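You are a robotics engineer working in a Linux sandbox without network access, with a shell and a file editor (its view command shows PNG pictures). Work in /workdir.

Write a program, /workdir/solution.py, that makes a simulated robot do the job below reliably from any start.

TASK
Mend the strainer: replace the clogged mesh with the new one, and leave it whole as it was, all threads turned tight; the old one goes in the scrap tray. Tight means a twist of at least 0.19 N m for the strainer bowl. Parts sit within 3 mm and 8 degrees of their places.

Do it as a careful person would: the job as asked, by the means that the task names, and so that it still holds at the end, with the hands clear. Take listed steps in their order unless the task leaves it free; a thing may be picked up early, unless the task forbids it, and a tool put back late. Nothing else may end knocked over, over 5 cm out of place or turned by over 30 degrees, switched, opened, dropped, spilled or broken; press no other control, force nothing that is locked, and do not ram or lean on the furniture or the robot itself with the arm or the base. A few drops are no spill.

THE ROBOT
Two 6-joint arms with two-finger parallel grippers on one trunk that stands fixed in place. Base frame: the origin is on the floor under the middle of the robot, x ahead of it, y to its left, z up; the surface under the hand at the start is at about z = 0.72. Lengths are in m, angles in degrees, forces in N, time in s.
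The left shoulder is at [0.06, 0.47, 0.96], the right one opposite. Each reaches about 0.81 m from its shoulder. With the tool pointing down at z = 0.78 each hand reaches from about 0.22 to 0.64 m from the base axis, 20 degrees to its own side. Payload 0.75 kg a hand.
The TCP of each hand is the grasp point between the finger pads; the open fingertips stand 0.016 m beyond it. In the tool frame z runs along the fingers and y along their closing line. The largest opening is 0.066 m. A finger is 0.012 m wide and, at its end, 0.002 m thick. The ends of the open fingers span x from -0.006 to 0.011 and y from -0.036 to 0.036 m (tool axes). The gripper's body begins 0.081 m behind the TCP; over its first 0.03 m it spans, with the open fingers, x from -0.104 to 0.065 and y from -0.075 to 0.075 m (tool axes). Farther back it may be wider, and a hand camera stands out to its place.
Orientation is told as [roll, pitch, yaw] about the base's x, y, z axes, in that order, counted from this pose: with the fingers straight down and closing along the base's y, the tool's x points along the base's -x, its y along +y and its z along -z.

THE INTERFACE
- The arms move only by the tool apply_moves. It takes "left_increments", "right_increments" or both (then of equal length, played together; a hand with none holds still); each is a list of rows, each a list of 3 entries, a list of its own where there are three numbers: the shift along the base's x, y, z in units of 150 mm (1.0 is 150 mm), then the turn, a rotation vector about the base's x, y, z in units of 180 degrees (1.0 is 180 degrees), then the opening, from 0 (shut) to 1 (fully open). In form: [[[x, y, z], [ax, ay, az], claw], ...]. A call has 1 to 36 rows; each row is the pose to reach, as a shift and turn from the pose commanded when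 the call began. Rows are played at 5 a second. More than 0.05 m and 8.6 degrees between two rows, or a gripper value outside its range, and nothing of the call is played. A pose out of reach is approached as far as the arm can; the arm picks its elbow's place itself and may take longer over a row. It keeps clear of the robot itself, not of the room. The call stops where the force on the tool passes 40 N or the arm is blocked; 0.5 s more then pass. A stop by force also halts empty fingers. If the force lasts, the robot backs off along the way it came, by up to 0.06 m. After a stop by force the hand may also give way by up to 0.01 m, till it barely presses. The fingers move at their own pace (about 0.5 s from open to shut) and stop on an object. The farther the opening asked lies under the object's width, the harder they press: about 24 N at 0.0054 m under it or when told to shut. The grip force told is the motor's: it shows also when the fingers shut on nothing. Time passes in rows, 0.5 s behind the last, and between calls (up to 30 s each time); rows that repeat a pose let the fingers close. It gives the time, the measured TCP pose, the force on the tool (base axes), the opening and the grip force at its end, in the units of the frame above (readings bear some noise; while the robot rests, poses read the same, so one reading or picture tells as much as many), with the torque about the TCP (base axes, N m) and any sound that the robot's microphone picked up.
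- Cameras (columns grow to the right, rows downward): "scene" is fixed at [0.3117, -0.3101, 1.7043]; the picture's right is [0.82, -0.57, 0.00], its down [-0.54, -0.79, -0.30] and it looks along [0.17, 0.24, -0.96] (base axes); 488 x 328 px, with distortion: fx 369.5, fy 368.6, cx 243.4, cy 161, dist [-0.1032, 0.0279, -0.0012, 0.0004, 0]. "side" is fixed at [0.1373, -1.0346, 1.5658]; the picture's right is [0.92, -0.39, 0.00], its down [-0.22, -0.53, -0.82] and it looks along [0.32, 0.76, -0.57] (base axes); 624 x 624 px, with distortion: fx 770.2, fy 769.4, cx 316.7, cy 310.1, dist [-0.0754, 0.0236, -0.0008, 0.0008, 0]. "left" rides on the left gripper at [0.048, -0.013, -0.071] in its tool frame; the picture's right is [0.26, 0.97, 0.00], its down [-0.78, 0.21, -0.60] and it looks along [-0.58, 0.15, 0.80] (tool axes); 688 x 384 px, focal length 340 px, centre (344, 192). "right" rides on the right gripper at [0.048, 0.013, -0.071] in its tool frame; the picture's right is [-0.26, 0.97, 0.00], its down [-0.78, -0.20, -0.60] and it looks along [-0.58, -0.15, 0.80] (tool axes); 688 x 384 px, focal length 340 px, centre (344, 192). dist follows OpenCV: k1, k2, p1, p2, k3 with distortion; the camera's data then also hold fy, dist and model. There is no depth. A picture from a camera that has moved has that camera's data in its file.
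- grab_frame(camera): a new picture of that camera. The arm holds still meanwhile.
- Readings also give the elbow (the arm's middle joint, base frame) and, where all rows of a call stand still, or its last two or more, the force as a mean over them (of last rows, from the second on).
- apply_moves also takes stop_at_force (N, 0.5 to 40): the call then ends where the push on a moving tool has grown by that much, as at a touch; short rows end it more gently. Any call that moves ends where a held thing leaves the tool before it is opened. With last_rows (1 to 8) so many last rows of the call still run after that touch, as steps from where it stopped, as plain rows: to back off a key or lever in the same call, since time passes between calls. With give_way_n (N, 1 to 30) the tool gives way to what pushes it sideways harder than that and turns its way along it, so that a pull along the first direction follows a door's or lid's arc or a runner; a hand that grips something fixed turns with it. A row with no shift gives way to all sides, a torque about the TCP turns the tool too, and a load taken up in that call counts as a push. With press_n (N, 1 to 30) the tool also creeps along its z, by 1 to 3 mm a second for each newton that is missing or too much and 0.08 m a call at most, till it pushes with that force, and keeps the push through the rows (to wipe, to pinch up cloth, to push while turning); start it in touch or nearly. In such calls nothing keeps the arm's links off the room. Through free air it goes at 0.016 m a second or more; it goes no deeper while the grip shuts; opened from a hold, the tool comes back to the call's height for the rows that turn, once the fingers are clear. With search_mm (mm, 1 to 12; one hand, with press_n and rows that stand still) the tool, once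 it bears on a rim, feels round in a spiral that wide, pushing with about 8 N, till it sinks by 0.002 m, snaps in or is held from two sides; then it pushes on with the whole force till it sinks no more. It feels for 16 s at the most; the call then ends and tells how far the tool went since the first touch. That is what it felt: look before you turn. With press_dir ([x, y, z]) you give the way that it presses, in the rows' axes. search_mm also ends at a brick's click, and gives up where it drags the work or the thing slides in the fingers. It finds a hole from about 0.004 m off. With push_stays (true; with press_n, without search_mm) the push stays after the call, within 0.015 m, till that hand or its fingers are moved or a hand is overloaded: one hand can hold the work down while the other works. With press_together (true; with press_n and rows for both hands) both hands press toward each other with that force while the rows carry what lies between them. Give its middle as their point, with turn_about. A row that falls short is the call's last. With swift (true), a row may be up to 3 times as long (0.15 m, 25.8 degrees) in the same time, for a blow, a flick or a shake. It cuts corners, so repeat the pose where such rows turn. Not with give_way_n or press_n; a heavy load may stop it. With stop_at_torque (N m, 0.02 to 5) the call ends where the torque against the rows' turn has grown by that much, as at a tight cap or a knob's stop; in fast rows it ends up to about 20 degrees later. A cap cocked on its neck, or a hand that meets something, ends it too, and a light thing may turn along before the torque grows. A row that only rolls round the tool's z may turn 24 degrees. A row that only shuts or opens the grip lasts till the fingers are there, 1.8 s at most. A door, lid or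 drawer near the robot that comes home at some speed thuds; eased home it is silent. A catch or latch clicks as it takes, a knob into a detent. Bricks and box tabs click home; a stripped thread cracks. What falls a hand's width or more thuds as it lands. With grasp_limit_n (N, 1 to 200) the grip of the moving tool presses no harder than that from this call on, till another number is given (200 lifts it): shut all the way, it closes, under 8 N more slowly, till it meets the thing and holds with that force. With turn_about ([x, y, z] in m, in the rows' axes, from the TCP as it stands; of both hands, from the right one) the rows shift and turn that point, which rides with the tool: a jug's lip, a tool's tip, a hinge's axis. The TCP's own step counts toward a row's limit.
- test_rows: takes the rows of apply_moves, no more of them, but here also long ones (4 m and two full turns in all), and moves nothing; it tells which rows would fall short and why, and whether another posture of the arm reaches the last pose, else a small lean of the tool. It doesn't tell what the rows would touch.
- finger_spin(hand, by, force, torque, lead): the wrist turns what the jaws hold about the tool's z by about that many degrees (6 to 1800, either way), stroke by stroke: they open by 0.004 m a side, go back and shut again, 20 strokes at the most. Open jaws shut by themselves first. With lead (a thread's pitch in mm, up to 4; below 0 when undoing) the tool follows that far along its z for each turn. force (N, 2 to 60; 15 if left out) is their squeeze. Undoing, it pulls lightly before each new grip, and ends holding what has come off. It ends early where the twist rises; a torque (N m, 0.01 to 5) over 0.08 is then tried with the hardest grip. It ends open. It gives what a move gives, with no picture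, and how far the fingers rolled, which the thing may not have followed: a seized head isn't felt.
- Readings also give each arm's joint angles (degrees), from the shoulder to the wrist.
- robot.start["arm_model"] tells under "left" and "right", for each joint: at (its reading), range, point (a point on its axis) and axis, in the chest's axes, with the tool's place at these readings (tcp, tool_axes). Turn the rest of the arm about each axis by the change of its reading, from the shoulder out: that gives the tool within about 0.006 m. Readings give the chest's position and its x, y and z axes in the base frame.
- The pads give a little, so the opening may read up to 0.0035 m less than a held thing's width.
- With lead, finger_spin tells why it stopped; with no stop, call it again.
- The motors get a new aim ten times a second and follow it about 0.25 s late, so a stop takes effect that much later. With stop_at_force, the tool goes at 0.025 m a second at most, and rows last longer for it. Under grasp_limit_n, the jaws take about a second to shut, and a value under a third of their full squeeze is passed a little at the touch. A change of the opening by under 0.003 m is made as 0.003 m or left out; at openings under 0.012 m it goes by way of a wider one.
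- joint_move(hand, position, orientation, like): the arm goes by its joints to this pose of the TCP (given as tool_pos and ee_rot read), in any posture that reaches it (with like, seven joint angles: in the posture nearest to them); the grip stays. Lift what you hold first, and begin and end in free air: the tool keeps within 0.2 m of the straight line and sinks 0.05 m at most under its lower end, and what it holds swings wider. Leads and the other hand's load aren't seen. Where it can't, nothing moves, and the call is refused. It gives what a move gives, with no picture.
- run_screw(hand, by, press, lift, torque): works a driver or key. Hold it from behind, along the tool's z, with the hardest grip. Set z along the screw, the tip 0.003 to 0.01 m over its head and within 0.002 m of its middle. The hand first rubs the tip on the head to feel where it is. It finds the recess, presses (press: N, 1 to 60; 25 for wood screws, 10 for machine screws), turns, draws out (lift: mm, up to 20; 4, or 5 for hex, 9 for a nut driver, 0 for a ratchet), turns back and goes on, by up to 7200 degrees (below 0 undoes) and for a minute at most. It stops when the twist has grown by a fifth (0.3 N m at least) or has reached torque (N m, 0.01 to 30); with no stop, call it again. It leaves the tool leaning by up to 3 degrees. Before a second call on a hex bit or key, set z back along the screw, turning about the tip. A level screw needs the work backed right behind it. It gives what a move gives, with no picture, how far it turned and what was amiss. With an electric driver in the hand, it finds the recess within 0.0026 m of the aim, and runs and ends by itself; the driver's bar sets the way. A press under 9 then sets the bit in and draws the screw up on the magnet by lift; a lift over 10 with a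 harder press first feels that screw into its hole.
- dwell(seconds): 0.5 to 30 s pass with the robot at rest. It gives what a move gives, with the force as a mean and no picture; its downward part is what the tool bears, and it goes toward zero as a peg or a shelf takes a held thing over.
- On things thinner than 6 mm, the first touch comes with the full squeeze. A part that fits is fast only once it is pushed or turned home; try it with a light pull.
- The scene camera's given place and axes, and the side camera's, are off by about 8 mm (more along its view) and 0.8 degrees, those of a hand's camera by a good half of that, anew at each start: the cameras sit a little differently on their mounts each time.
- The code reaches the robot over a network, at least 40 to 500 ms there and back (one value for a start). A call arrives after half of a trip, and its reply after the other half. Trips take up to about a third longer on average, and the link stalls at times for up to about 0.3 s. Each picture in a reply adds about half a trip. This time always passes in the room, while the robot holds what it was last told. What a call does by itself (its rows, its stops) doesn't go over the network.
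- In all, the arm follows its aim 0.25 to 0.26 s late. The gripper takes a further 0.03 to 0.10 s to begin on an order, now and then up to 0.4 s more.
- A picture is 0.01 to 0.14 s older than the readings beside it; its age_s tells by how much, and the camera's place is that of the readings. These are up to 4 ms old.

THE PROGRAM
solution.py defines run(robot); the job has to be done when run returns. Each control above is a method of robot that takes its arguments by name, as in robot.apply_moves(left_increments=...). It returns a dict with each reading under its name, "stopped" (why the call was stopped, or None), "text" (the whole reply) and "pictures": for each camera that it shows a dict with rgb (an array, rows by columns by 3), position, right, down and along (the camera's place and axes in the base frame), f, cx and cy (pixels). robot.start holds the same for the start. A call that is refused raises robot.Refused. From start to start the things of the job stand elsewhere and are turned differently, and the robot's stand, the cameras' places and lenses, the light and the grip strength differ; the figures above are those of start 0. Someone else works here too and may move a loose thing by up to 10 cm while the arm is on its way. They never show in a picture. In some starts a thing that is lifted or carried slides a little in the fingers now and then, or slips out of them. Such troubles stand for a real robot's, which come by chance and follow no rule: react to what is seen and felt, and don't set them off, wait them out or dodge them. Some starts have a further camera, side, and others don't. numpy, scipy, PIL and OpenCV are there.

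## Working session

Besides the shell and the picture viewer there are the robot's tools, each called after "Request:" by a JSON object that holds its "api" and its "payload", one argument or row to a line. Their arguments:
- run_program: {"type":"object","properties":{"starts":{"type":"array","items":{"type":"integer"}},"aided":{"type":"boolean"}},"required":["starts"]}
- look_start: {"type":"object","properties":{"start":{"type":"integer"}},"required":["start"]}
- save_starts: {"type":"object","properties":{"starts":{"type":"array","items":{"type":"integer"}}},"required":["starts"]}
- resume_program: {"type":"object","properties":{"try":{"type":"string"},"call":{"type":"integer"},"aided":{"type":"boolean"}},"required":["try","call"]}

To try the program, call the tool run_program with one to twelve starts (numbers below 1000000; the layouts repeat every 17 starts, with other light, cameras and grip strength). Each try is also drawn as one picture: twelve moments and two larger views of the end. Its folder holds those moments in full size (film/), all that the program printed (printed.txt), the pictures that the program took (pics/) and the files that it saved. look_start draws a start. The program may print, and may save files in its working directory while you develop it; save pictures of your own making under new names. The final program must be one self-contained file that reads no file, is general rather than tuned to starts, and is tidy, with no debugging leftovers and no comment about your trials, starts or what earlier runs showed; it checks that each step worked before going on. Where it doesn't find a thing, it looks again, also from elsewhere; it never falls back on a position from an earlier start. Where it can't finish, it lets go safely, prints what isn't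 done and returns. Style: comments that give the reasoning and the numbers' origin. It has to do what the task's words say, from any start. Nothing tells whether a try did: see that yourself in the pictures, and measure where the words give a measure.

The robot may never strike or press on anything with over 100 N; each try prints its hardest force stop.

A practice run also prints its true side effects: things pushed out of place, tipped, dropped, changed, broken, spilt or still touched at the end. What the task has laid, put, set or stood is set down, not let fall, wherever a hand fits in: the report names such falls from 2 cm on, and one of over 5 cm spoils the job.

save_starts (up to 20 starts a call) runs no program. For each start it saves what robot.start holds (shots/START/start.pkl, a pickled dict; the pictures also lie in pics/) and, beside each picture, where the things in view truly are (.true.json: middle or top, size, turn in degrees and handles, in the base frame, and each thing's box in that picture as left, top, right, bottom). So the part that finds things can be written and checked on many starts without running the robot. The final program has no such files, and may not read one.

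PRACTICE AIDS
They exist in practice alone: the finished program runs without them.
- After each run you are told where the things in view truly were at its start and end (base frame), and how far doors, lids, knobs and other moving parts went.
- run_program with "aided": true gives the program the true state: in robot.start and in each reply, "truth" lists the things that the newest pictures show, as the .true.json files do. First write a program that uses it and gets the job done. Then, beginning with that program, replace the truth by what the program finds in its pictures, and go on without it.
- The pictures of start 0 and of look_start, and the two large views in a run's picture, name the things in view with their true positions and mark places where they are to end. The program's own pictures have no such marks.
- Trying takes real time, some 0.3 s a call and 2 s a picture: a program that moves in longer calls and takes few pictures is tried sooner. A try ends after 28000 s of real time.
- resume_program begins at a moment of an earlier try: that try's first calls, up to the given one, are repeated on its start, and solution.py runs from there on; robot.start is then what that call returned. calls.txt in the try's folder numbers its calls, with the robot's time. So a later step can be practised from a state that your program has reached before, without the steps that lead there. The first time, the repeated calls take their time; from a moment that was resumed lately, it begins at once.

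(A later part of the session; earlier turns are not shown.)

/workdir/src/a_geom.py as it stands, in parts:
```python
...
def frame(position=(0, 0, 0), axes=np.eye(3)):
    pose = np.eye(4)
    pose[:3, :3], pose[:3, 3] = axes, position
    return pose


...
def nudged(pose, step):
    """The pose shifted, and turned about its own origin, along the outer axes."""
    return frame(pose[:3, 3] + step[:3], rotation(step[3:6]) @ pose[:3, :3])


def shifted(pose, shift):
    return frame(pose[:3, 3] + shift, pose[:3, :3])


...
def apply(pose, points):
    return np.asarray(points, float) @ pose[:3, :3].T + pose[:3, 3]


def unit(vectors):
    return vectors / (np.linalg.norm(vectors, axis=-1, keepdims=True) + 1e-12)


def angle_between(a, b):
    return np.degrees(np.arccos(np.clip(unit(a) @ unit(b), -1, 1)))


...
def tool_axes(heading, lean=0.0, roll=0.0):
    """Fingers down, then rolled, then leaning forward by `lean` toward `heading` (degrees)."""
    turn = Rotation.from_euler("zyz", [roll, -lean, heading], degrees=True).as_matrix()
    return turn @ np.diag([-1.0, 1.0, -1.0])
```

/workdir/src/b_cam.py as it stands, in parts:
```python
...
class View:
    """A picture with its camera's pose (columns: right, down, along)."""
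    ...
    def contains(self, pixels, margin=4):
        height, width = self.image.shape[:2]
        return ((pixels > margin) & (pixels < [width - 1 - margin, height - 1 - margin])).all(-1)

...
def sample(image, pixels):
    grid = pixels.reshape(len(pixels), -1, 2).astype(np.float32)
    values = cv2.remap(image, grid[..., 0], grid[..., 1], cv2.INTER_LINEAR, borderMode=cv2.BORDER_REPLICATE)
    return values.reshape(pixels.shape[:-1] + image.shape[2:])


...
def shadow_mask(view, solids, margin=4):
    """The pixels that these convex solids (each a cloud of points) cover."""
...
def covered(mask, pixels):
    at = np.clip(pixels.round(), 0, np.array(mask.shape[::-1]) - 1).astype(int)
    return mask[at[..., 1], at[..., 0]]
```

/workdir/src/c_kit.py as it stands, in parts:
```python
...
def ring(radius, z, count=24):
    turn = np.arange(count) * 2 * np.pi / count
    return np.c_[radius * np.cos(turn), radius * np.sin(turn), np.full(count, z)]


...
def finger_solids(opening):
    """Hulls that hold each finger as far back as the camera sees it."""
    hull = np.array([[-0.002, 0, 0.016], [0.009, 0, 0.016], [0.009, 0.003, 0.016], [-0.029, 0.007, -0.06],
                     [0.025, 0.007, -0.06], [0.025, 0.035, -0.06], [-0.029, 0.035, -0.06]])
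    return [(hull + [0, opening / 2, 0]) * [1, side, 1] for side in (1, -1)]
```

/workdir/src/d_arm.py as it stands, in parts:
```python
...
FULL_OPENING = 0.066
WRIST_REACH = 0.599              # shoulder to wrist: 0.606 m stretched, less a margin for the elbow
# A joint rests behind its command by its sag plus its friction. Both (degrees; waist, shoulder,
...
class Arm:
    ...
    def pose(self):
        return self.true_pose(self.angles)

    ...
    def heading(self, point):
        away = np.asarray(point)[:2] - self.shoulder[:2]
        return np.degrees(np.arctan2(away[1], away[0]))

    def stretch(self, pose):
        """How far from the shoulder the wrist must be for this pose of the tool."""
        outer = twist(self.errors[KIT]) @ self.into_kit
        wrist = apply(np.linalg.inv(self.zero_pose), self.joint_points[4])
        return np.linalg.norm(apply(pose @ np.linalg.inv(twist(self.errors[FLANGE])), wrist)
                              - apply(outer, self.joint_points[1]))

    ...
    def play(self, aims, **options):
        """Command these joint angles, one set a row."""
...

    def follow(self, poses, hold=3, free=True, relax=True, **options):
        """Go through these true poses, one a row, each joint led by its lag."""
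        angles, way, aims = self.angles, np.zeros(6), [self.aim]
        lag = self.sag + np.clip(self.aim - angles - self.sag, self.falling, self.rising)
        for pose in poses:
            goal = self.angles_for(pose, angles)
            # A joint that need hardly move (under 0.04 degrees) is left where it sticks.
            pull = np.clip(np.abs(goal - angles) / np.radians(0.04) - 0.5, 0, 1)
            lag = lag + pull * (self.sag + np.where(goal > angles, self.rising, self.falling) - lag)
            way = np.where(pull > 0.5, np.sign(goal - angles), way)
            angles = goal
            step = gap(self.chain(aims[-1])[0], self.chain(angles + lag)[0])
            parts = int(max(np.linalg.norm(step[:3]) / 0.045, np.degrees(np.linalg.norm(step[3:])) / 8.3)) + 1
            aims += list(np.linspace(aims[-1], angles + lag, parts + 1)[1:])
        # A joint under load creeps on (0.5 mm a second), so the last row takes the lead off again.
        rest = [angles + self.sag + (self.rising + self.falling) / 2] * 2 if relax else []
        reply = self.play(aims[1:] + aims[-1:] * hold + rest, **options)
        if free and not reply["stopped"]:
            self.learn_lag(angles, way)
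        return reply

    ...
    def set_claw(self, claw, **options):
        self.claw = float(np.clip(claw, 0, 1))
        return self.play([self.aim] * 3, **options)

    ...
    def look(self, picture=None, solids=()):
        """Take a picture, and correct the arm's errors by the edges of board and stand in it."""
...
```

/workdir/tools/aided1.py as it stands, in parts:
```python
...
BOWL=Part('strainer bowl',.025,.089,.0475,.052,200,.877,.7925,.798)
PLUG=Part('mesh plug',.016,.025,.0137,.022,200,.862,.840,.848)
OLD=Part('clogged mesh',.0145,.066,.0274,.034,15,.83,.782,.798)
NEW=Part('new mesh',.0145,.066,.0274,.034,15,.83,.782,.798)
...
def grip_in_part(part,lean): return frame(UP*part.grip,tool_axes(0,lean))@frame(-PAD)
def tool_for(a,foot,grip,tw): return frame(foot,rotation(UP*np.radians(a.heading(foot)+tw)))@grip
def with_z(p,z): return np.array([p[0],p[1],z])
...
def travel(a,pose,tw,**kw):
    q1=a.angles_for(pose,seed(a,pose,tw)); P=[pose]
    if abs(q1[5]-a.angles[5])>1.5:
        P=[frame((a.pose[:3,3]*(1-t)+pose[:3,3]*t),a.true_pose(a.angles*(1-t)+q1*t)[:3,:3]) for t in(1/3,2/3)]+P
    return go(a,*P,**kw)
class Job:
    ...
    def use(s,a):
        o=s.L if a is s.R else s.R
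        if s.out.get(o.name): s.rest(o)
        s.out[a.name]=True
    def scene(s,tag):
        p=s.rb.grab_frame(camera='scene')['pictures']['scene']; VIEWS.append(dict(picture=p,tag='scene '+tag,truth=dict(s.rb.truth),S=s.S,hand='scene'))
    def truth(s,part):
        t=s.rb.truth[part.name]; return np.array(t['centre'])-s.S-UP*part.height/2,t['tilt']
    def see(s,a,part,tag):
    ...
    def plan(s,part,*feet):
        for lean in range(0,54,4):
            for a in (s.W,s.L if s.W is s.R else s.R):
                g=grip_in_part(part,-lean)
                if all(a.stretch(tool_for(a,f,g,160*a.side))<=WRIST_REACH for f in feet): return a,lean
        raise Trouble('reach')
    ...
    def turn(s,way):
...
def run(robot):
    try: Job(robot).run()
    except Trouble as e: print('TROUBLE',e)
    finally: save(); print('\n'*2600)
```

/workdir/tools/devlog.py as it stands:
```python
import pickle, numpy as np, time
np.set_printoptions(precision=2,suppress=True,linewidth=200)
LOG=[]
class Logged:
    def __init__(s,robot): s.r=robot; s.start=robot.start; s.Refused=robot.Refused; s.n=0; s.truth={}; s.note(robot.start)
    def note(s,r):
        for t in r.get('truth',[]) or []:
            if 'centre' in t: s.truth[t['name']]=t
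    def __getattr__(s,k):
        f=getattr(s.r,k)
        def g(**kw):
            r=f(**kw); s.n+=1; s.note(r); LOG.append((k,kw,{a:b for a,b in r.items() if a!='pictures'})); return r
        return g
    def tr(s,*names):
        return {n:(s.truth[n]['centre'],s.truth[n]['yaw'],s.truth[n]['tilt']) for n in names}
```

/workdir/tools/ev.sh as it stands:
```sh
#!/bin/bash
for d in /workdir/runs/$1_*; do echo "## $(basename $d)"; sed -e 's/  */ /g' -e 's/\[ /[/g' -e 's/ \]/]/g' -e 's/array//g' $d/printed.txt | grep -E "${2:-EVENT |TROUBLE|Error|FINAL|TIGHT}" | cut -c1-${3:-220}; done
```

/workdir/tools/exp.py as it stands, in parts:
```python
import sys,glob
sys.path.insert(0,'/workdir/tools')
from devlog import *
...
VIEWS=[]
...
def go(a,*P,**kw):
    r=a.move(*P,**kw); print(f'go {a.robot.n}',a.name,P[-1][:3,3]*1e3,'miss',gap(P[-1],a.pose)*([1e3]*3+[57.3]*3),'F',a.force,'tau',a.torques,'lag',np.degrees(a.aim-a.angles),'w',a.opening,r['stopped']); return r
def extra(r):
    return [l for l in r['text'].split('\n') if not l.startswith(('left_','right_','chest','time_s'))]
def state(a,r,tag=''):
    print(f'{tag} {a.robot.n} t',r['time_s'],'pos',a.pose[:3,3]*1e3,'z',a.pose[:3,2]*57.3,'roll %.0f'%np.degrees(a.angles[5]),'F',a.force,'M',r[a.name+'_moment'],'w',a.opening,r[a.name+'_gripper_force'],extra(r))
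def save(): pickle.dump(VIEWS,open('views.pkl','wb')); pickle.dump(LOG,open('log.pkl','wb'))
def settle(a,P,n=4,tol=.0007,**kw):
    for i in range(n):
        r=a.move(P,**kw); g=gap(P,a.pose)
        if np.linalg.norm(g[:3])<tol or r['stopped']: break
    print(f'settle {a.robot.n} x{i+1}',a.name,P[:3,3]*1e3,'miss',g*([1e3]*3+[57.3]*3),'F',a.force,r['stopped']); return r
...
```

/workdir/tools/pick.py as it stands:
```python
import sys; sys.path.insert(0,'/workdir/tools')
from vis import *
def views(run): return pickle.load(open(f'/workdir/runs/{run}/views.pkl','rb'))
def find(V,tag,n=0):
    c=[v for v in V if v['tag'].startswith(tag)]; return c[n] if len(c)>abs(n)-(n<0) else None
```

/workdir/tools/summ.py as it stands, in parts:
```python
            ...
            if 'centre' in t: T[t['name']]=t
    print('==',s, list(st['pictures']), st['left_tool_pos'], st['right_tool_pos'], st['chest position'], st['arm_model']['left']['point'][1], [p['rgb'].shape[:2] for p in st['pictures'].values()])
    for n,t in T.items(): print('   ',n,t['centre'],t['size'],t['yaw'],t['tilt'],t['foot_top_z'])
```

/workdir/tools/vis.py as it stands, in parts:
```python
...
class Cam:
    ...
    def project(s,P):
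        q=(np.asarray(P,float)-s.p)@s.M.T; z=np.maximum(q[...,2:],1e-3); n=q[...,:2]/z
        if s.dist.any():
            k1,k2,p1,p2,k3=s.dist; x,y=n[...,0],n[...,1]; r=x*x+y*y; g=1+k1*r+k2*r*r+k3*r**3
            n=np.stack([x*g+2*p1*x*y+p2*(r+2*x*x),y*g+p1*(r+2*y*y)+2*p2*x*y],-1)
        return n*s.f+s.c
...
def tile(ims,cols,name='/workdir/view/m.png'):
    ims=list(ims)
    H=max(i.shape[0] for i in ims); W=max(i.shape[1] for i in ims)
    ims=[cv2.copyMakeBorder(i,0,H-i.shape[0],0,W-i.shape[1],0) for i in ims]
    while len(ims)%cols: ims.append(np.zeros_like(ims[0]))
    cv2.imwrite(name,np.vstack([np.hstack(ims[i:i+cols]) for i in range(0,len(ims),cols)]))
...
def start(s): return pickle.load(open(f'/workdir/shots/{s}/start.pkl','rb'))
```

View /workdir/view/m.png

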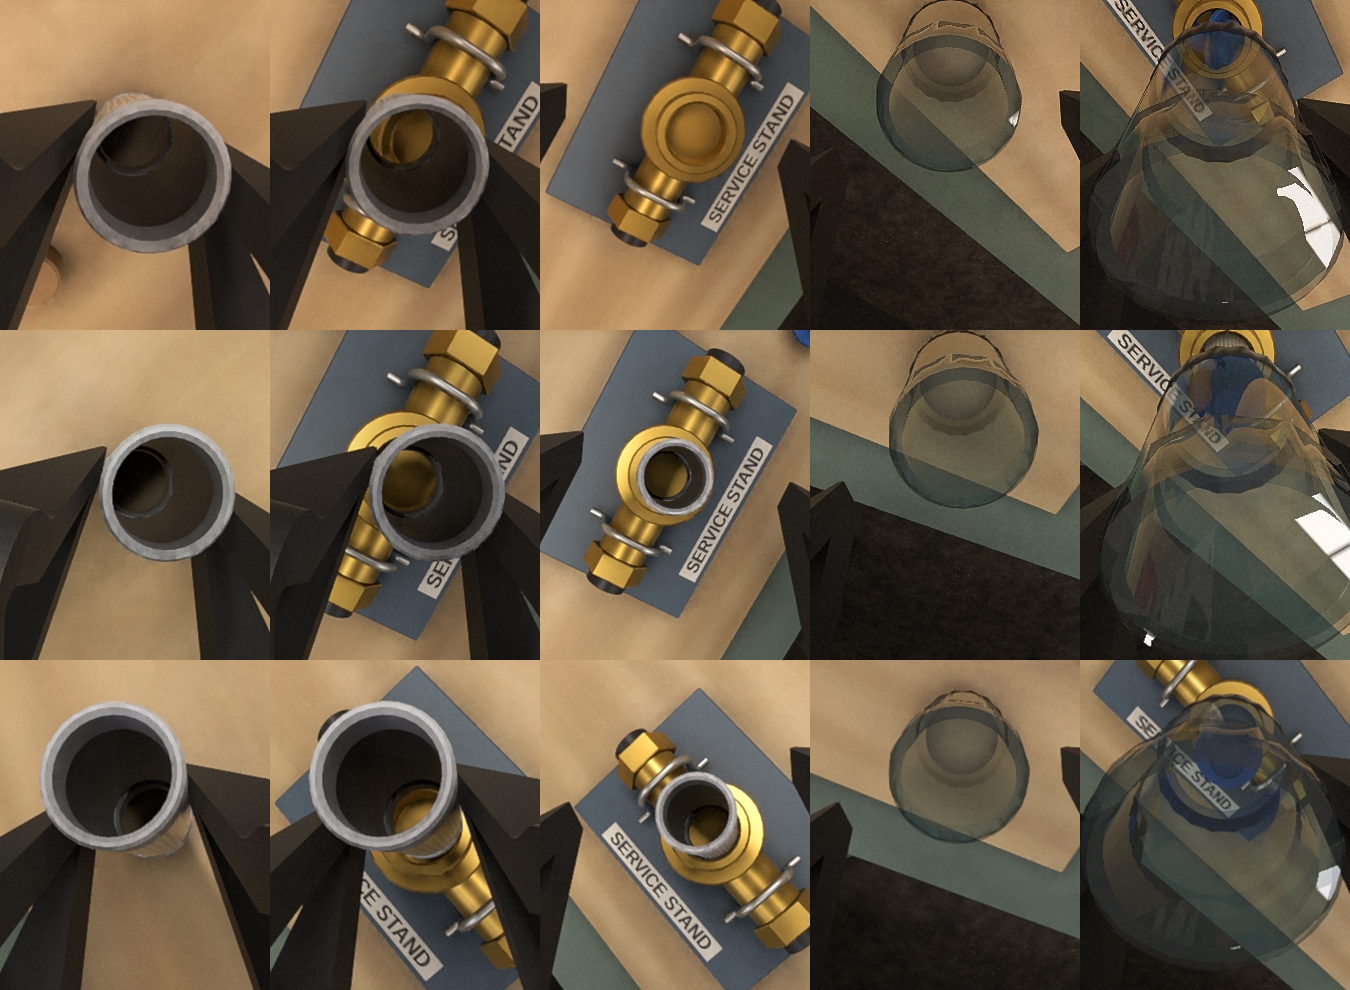

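```bash
cd /workdir; python3 - <<'EOF'
s=open('src/d_arm.py').read()
s=s.replace("WRIST_REACH = 0.599              # shoulder to wrist: 0.606 m stretched, less a margin for the elbow","WRIST_REACH = 0.585              # shoulder to wrist; nearer the full 0.606 m the arm gets stiff and jerky")
s=s.replace("def follow(self, poses, hold=3, free=True, relax=True, **options):","def follow(self, poses, free=True, **options):")
s=s.replace('''        # A joint under load creeps on (0.5 mm a second), so the last row takes the lead off again.
        rest = [angles + self.sag + (self.rising + self.falling) / 2] * 2 if relax else []
        reply = self.play(aims[1:] + aims[-1:] * hold + rest, **options)
''','''        # The rows are smoothed, since a joint that is stopped short swings on and sticks there.
        rows = aims[:1]
        while len(rows) < len(aims) or np.abs(rows[-1] - aims[-1]).max() > np.radians(0.2):
            rows.append((rows[-1] + aims[min(len(rows), len(aims) - 1)]) / 2)
        # A joint under load creeps on (0.5 mm a second), so the last rows take the lead off again.
        rest = angles + self.sag + (self.rising + self.falling) / 2
        reply = self.play(rows[1:] + aims[-1:] * 3 + [rest] * 2, **options)
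''')
open('src/d_arm.py','w').write(s)
s=open('tools/aided1.py').read()
s=s.replace("finally: save(); print('\\n'*2600)","finally: save()")
open('tools/aided1.py','w').write(s)
s=open('tools/exp.py').read()
s=s.replace("def save():","def save(): print('\\n'*2600);").replace("print('\\n'*2600); pickle","print('\\n'*2600); pickle")
s=s.replace("'w',a.opening,r['stopped']); return r\ndef extra","'w',a.opening,r['stopped'],'stretch %.3f'%a.stretch(P[-1])); return r\ndef extra")
open('tools/exp.py','w').write(s)
EOF
cat > solution.py <<'EOF'
import sys; sys.path.insert(0,'/workdir/tools')
import aided1
from aided1 import *
class Drop(Job):
    def drop(s,part,goal,tilt,height):
        f,t=s.truth(part); high=lambda p:with_z(p,max(part.carry if np.hypot(*p[:2])<.1 else 0,p[2]+.05))
        a,lean=s.plan(part,high(f),with_z(goal,.8)); tw=160*a.side; g=grip_in_part(part,-lean); s.use(a)
        over=lambda p:tool_for(a,with_z(p,p[2]+part.height-part.grip+.025),g,tw)
        P=over(f); P[2,3]=max(.905,P[2,3])
        while a.stretch(P)>WRIST_REACH: P=shifted(P,.005*unit(with_z(a.shoulder-P[:3,3],0)))
        if a.pose[2,3]<.895: go(a,shifted(a.pose,UP*(.9-a.pose[2,3])+.01*unit(with_z(a.shoulder-a.pose[:3,3],0))))
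        travel(a,P,tw); f,t=s.see(a,part,'far'); go(a,over(f)); f,t=s.see(a,part,'over')
        P=tool_for(a,f,g,tw); go(a,P,pace=.008); settle(a,P); r=a.set_claw(0,grasp_limit_n=200); state(a,r,'grip')
        s.held=np.linalg.inv(g); go(a,tool_for(a,high(f),g,tw),pace=.01); s.see(a,part,'lifted')
        go(a,tool_for(a,with_z(goal,max(high(f)[2],height)),g,tw))
        P=tool_for(a,with_z(goal,height),g,tw); P=nudged(P,np.r_[0,0,0,P[:3,1]*np.radians(tilt)]); go(a,P); s.held=None
        r=a.set_claw(1); print('DROP',part.name,extra(r)); go(a,shifted(a.pose,[-.02,0,.04])); f,t=s.see(a,part,'dropped'); print('LANDED',part.name,(f+UP*part.height/2-goal)*1e3,t)
    def survey(s,a,spots):
        s.use(a)
        for x,y,z,lean,tw in spots:
            p=np.array([x,y,z]); P=frame(p,tool_axes(a.heading(p)+tw,lean))
            while a.stretch(P)>WRIST_REACH: P=shifted(P,.005*unit(with_z(a.shoulder-P[:3,3],0)))
            travel(a,P,tw); s.held=None; look(a,tag='survey'); VIEWS[-1].update(S=s.S)
def run(robot):
    try:
        j=Drop(robot); k=int(robot.start['right_tool_pos'][2]*1e4); rng=np.random.default_rng(k); j.scene('start')
        j.survey(j.L,[(-.1,.25,.95,0,0),(-.03,.1,.95,-30,160)]); j.survey(j.R,[(-.12,-.1,.95,0,0)])
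        j.turn(1)
        j.drop(BOWL,np.array([.09,-.135,.732]),rng.choice([0,35,35]),.79)
        j.drop(PLUG,np.array([-.01,-.14,.732]),0,.84)
        j.drop(OLD,np.array([.07,-.25,.732]),rng.choice([0,35]),.80)
        j.drop(NEW,np.array([.03,.2,.732]),rng.choice([0,30]),.80)
        j.survey(j.L,[(-.1,.25,.93,0,0),(0,.2,.93,-30,160),(0,.2,.85,-20,160),(.05,.15,.85,-40,160)])
        j.survey(j.R,[(-.1,-.2,.93,0,0),(.05,-.2,.93,-30,-160),(.05,-.15,.86,-10,-160),(-.02,-.15,.84,-30,-160)]); j.rest(j.R); j.scene('end')
    except (Trouble,Lost) as e: print('TROUBLE',repr(e))
    finally: save()
EOF
```

```text
(no output)
```

Request:
{"api": "run_program", "payload": {
  "starts": [120,121,122,128],
  "aided": true
}}

```text
start 120: the program ran to its end; ended at 427 s after 156 calls; force stops 0; side effects: strainer plug on the floor; picture: runs/025_start120/film.png
truly, at the start (base frame, m): new mesh middle [0.405, 0.122, 0.765], turned -11.0 degrees; mesh plug middle [0.413, -0.03, 0.852], turned -90.0 degrees; strainer bowl middle [0.413, -0.03, 0.831], turned -90.0 degrees; clogged mesh middle [0.413, -0.03, 0.815], turned -90.0 degrees; scrap tray top [0.483, -0.28, 0.736], turned -90.0 degrees; strainer stand middle [0.413, -0.03, 0.765], turned -90.0 degrees; strainer kit board middle [0.453, -0.03, 0.732], turned -90.0 degrees; scrap tray middle [0.483, -0.28, 0.744], turned -90.0 degrees; leaflet middle [0.764, -0.128, 0.853], turned -88.0 degrees
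truly, at the end (base frame, m): new mesh middle [0.444, 0.17, 0.765], turned -4.0 degrees; mesh plug middle [0.065, -0.217, 0.013], turned -41.0 degrees; strainer bowl middle [0.45, -0.167, 0.757], turned 133.0 degrees; clogged mesh middle [0.484, -0.28, 0.769], turned -119.0 degrees; scrap tray top [0.483, -0.283, 0.736], turned -90.0 degrees; scrap tray middle [0.483, -0.283, 0.744], turned -90.0 degrees; blue thermometer middle [0.548, 0.474, 0.743], turned -90.0 degrees; red thermometer middle [0.548, 0.546, 0.743], turned -90.0 degrees; air vent middle [0.61, 0.474, 0.762], turned -90.0 degrees; square parts block middle [0.579, 0.51, 0.733], turned -90.0 degrees; strainer stand middle [0.413, -0.03, 0.765], turned -90.0 degrees; air vent middle [0.61, 0.546, 0.762], turned -90.0 degrees; blue valve cap middle [0.533, 0.615, 0.735], turned -90.0 degrees; strainer kit board middle [0.453, -0.03, 0.732], turned -90.0 degrees

start 121: the program ran to its end; ended at 410 s after 152 calls; force stops 0; side effects: none; picture: runs/025_start121/film.png
truly, at the start (base frame, m): new mesh middle [0.553, 0.086, 0.765], turned 95.0 degrees; mesh plug middle [0.463, -0.08, 0.852], turned -90.0 degrees; strainer bowl middle [0.463, -0.08, 0.831], turned -90.0 degrees; clogged mesh middle [0.463, -0.08, 0.815], turned -90.0 degrees; scrap tray top [0.533, -0.33, 0.736], turned -90.0 degrees; strainer stand middle [0.463, -0.08, 0.765], turned -90.0 degrees; strainer kit board middle [0.503, -0.08, 0.732], turned -90.0 degrees; scrap tray middle [0.533, -0.33, 0.744], turned -90.0 degrees
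truly, at the end (base frame, m): new mesh middle [0.492, 0.121, 0.765], turned 95.0 degrees; mesh plug middle [0.402, -0.215, 0.744], turned -64.0 degrees; strainer bowl middle [0.51, -0.225, 0.757], turned 117.0 degrees; clogged mesh middle [0.522, -0.347, 0.751], turned -58.0 degrees; scrap tray top [0.532, -0.335, 0.736], turned -89.0 degrees; scrap tray middle [0.532, -0.335, 0.744], turned -89.0 degrees; blue thermometer middle [0.598, 0.424, 0.743], turned -90.0 degrees; strainer stand middle [0.463, -0.08, 0.765], turned -90.0 degrees; red thermometer middle [0.598, 0.496, 0.743], turned -90.0 degrees; air vent middle [0.66, 0.424, 0.762], turned -90.0 degrees; square parts block middle [0.629, 0.46, 0.733], turned -90.0 degrees; strainer kit board middle [0.503, -0.08, 0.732], turned -90.0 degrees; blue valve cap middle [0.583, 0.565, 0.735], turned -90.0 degrees; air vent middle [0.66, 0.496, 0.762], turned -90.0 degrees

start 122: the program ran to its end; ended at 420 s after 154 calls; force stops 0; side effects: none; picture: runs/025_start122/film.png
truly, at the start (base frame, m): new mesh middle [0.495, 0.131, 0.765], turned -26.0 degrees; mesh plug middle [0.413, -0.13, 0.852], turned -90.0 degrees; strainer bowl middle [0.413, -0.13, 0.831], turned -90.0 degrees; clogged mesh middle [0.413, -0.13, 0.815], turned -90.0 degrees; scrap tray top [0.483, -0.38, 0.736], turned -90.0 degrees; strainer stand middle [0.413, -0.13, 0.765], turned -90.0 degrees; scrap tray middle [0.483, -0.38, 0.744], turned -90.0 degrees; strainer kit board middle [0.453, -0.13, 0.732], turned -90.0 degrees
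truly, at the end (base frame, m): new mesh middle [0.433, 0.093, 0.747], turned 24.0 degrees; mesh plug middle [0.287, -0.338, 0.736], turned -100.0 degrees; strainer bowl middle [0.452, -0.247, 0.757], turned 113.0 degrees; clogged mesh middle [0.509, -0.415, 0.75], turned 146.0 degrees; scrap tray top [0.482, -0.384, 0.736], turned -89.0 degrees; scrap tray middle [0.482, -0.384, 0.744], turned -89.0 degrees; blue thermometer middle [0.548, 0.374, 0.743], turned -90.0 degrees; strainer stand middle [0.413, -0.13, 0.765], turned -90.0 degrees; red thermometer middle [0.548, 0.446, 0.743], turned -90.0 degrees; air vent middle [0.61, 0.374, 0.762], turned -90.0 degrees; strainer kit board middle [0.453, -0.13, 0.732], turned -90.0 degrees; square parts block middle [0.579, 0.41, 0.733], turned -90.0 degrees; blue valve cap middle [0.533, 0.515, 0.735], turned -90.0 degrees; air vent middle [0.61, 0.446, 0.762], turned -90.0 degrees; blue valve cap middle [0.598, 0.515, 0.735], turned -90.0 degrees; blue valve cap middle [0.598, 0.58, 0.735], turned -90.0 degrees

start 128: the program ran to its end; ended at 548 s after 198 calls; force stops 0; side effects: none; picture: runs/025_start128/film.png
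truly, at the start (base frame, m): new mesh middle [0.449, 0.17, 0.765], turned 36.0 degrees; mesh plug middle [0.463, -0.03, 0.852], turned -90.0 degrees; strainer bowl middle [0.463, -0.03, 0.831], turned -90.0 degrees; clogged mesh middle [0.463, -0.03, 0.815], turned -90.0 degrees; scrap tray top [0.533, -0.28, 0.736], turned -90.0 degrees; strainer stand middle [0.463, -0.03, 0.765], turned -90.0 degrees; strainer kit board middle [0.503, -0.03, 0.732], turned -90.0 degrees
truly, at the end (base frame, m): new mesh middle [0.493, 0.171, 0.765], turned 39.0 degrees; mesh plug middle [0.355, -0.129, 0.744], turned 51.0 degrees; strainer bowl middle [0.509, -0.17, 0.757], turned 122.0 degrees; clogged mesh middle [0.534, -0.279, 0.769], turned -117.0 degrees; scrap tray top [0.532, -0.284, 0.736], turned -89.0 degrees; scrap tray middle [0.532, -0.284, 0.744], turned -89.0 degrees; blue thermometer middle [0.598, 0.474, 0.743], turned -90.0 degrees; red thermometer middle [0.598, 0.546, 0.743], turned -90.0 degrees; air vent middle [0.66, 0.474, 0.762], turned -90.0 degrees; strainer stand middle [0.463, -0.03, 0.765], turned -90.0 degrees; square parts block middle [0.629, 0.51, 0.733], turned -90.0 degrees; blue valve cap middle [0.583, 0.615, 0.735], turned -90.0 degrees; air vent middle [0.66, 0.546, 0.762], turned -90.0 degrees
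```

```bash
cd /workdir; tools/ev.sh 025 "EVENT |TROUBLE|Error|LANDED|^grip|=== turn" 150 | sed -e 's/t .* w 0/ w 0/'; cat > tools/miss.py <<'EOF'
import re,sys,glob,numpy as np
for run in sys.argv[1:]:
    M=[]
    for f in glob.glob(f'/workdir/runs/{run}_*/printed.txt'):
        for l in open(f):
            m=re.match(r'go \d+ (\w+) \[([^\]]*)\] miss \[([^\]]*)\]',l)
            if m: M.append(np.array(m[3].split(),float)[:3])
    M=np.array(M); print(run,len(M),'xy pct',np.percentile(np.hypot(M[:,0],M[:,1]),[50,90,97]).round(1),'z pct',np.percentile(M[:,2],[3,10,50,90,97]).round(1))
EOF
python3 tools/miss.py 024 025
```

```text
## 025_start120
=== turn 1 right lean 0 T 150
grip 68  w 0.048 33.0 ["right joints allow a t
LANDED strainer bowl [-59. 4. 25.] 90
grip 86  w 0.0136 33.2 ["right joints allow a
LANDED mesh plug [-338. -47. -719.] 0
grip 103  w 0.0273 31.4 ["right joints allow a t
LANDED clogged mesh [1. 0. 37.] 0
grip 123  w 0.0276 33.2 ["left joints allo
LANDED new mesh [1. 0. 33.] 0
## 025_start121
=== turn 1 right lean 0 T 150
grip 67  w 0.049 29.4 ["right joints allow a tur
LANDED strainer bowl [-43. -10. 25.] 90
grip 82  w 0.0136 29.1 ["right joints allow a t
LANDED mesh plug [-51. 5. 12.] 122
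grip 98  w 0.0278 29.3 ["right joints allow a tur
LANDED clogged mesh [-11. -17. 19.] 90
grip 119  w 0.0278 29.1 ["left joints allow 
LANDED new mesh [-1. 1. 33.] 0
## 025_start122
=== turn 1 right lean 0 T 150
grip 68  w 0.0488 30.5 ["right joints allow a
LANDED strainer bowl [-51. 18. 25.] 90
grip 86  w 0.0135 30.2 ["right joints allow a 
LANDED mesh plug [-116. -68. 4.] 49
grip 100  w 0.0277 30.0 ["right joints allow a t
LANDED clogged mesh [26. -35. 18.] 90
grip 121  w 0.0281 30.0 ["left joints allow 
LANDED new mesh [-10. 23. 15.] 90
## 025_start128
=== turn 1 right lean 12 T 60
grip 109  w 0.0488 33.2 ["right joints allow a
LANDED strainer bowl [-51. 6. 25.] 89
grip 127  w 0.0135 32.4 ["right joints allow a
LANDED mesh plug [-98. 41. 12.] 0
grip 144  w 0.0276 33.0 ["right joints allow a
LANDED clogged mesh [1. 1. 37.] 0
grip 165  w 0.0277 33.1 ["left joints allow 
LANDED new mesh [-0. 1. 33.] 0
024 372 xy pct [1.  2.2 3.5] z pct [-5.5 -3.5  0.7  4.7  8.6]
025 208 xy pct [1.1 1.9 2.8] z pct [-4.8 -2.2  0.4  3.7  4.3]
```

```bash
cd /workdir; python3 - <<'EOF'
import sys; sys.path.insert(0,'/workdir/tools')
from pick import *
V=views('025_start122'); S=[v for v in V if v['tag']=='survey']; V2=views('025_start121'); S2=[v for v in V2 if v['tag']=='survey']
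ims=[cv2.resize(v['picture']['rgb'][:,:,::-1],None,fx=.66,fy=.66,interpolation=cv2.INTER_AREA) for v in [S[0],S[1],S[2],S[3],S[4],S[5],S[7],S[8],S[9],S2[7],S2[8],S2[10]]]
tile(ims,3)
EOF
```

```text
(no output)
```

View /workdir/view/m.png

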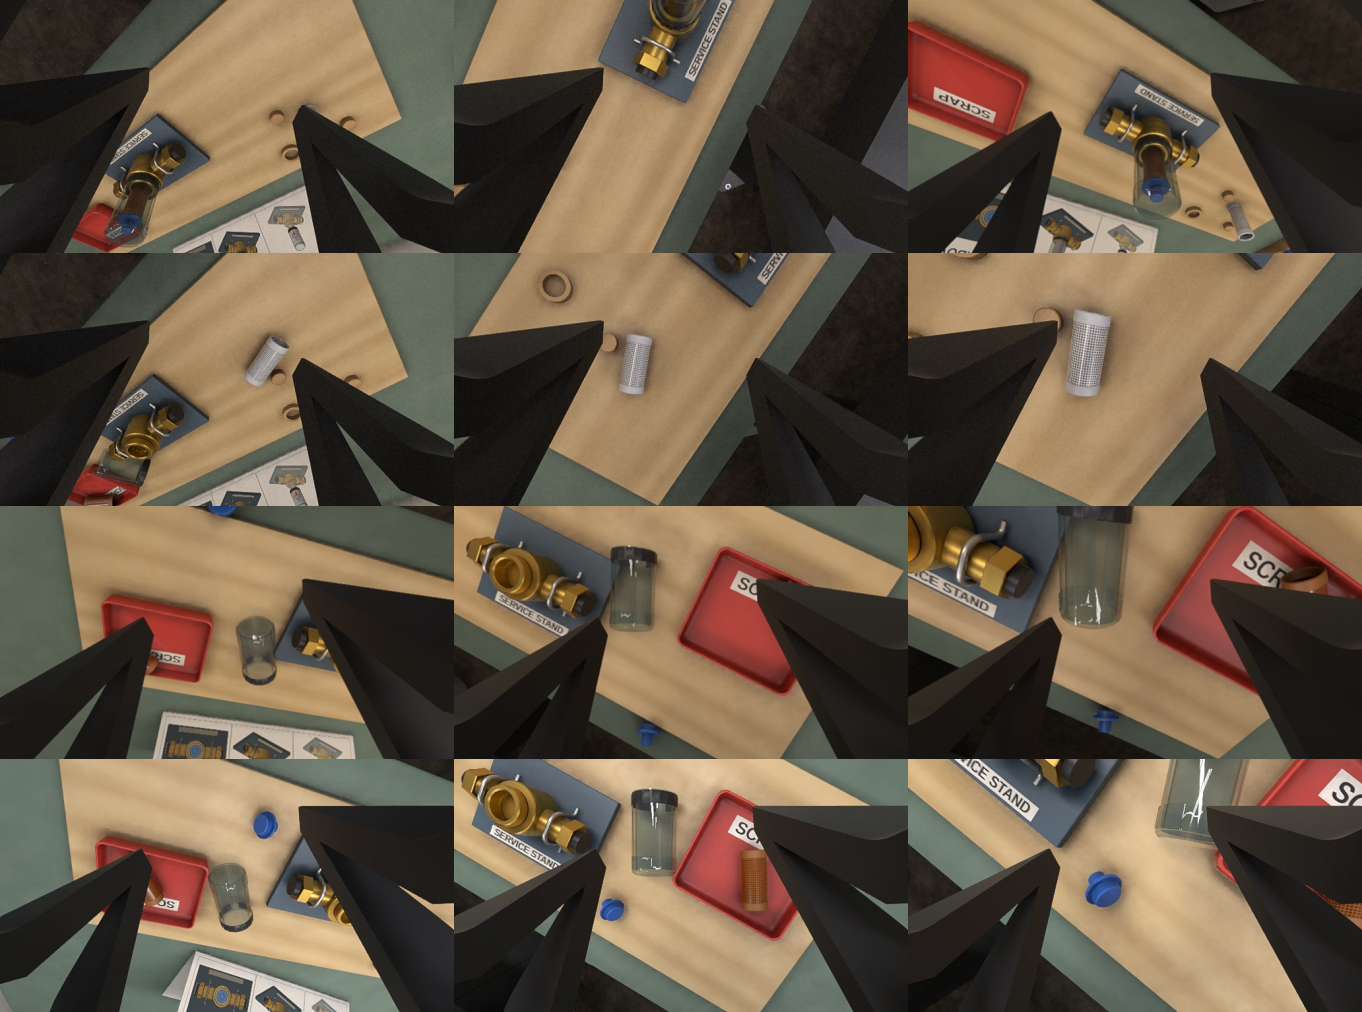

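```bash
cd /workdir; cat > tools/col.py <<'EOF'
import sys; sys.path.insert(0,'/workdir/tools')
from exp import *
import vis
C={}
def feat(rgb,wood):
    l=np.log(rgb+10)-np.log(wood+10); return np.c_[l[:,1],l[:,0]-l[:,1],l[:,2]-l[:,1]]
def grid(x0,x1,y0,y1,z): return np.array([[x,y,z] for x in np.linspace(x0,x1,14) for y in np.linspace(y0,y1,14)])
for run in sorted(glob.glob('/workdir/runs/02[245]_*')):
    V=pickle.load(open(run+'/views.pkl','rb'))
    for v in V:
        if v['hand']=='scene' or 'S' not in v: continue
        view=View(v['picture'],v['pose']); view.image=cv2.GaussianBlur(view.image,(0,0),1.0); eye=view.pose[:3,3]
        hid=shadow_mask(view,[apply(v['tool'],f) for f in finger_solids(v['opening'])],6)
        def col(P,n=8):
            px=view.project(P); ok=view.contains(px)&~covered(hid,px)
            return sample(view.image,px[ok]) if ok.sum()>=n else None
        B=np.vstack([grid(-.1,.18,.1,.36,.732),grid(-.1,-.07,-.36,.36,.732),grid(.14,.18,-.36,.36,.732),grid(-.1,0,-.36,-.1,.732)]); w=col(B,25)
        if w is None: continue
        wood=np.median(w,0)
        def add(k,P,n=6):
            c=col(P,n)
            if c is not None: C.setdefault(k,[]).append(np.median(feat(c,wood),0))
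        C.setdefault('woodabs',[]).append(feat(wood[None],np.zeros(3)+118)[0]); C.setdefault('woodpix',[]).extend(feat(w[::20],wood))
        add('table',grid(.2,.24,-.4,.4,.72)); add('plate',np.vstack([grid(.035,.055,-.08,-.04,.744),grid(.035,.055,.04,.08,.744)]),60); add('tray',grid(.02,.06,-.31,-.19,.736),60)
        for name,h in(('mesh plug',.025),('new mesh',.066),('clogged mesh',.066),('strainer bowl',.089)):
            t=v['truth'].get(name)
            if not t or 'box' not in t: continue
            c=np.array(t['centre'])-v['S']; f=c-UP*h/2; e=eye-f; toward=unit(np.r_[e[:2],0]); obl=angle_between(e,UP)
            onb=f[2]<.74 and v.get('held') is None
            if t['tilt']>80 and name!='mesh plug': add(name+' lying',c+np.vstack([ring(.005,0),ring(.009,0)])); continue
            if t['tilt']>3 or not (v['tag'].endswith(name) or onb and v['tag']=='survey'): continue
            if name=='mesh plug': add(name,f+ring(.012,.012))
            elif name=='strainer bowl':
                if onb: add('glass top',f+ring(.012,.089))
                if onb and obl>25: add('glass side',f+toward*.024+np.outer(np.linspace(.03,.06,9),UP)); add('collar',f+toward*.025+np.outer(np.linspace(.003,.009,9),UP))
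            else:
                add(name+' rim',f+ring(.013,.066)); add(name+' bore',f+ring(.004,.066))
                if obl>18: add(name+(' side steep' if obl<30 else ' side'),f+toward*.014+np.outer(np.linspace(.03,.055,9),UP))
for k,c in C.items():
    c=np.array(c); print(f'{k:26s}{len(c):5d}',*[np.percentile(c[:,i],[5,50,95]) for i in range(3)])
EOF
python3 tools/col.py
```

```text
woodabs                     664 [-0.13  0.15  0.38] [0.06 0.18 0.23] [-0.36 -0.3  -0.21]
woodpix                    6904 [-0.63  0.    0.25] [-0.18 -0.    0.11] [-0.07  0.    0.17]
table                       149 [-0.43 -0.27 -0.04] [-0.28 -0.27 -0.14] [0.1  0.17 0.21]
plate                       392 [-0.65 -0.39 -0.07] [-0.28 -0.25 -0.11] [0.25 0.35 0.38]
tray                        128 [-0.96 -0.8  -0.51] [0.52 0.76 0.88] [0.04 0.16 0.22]
```

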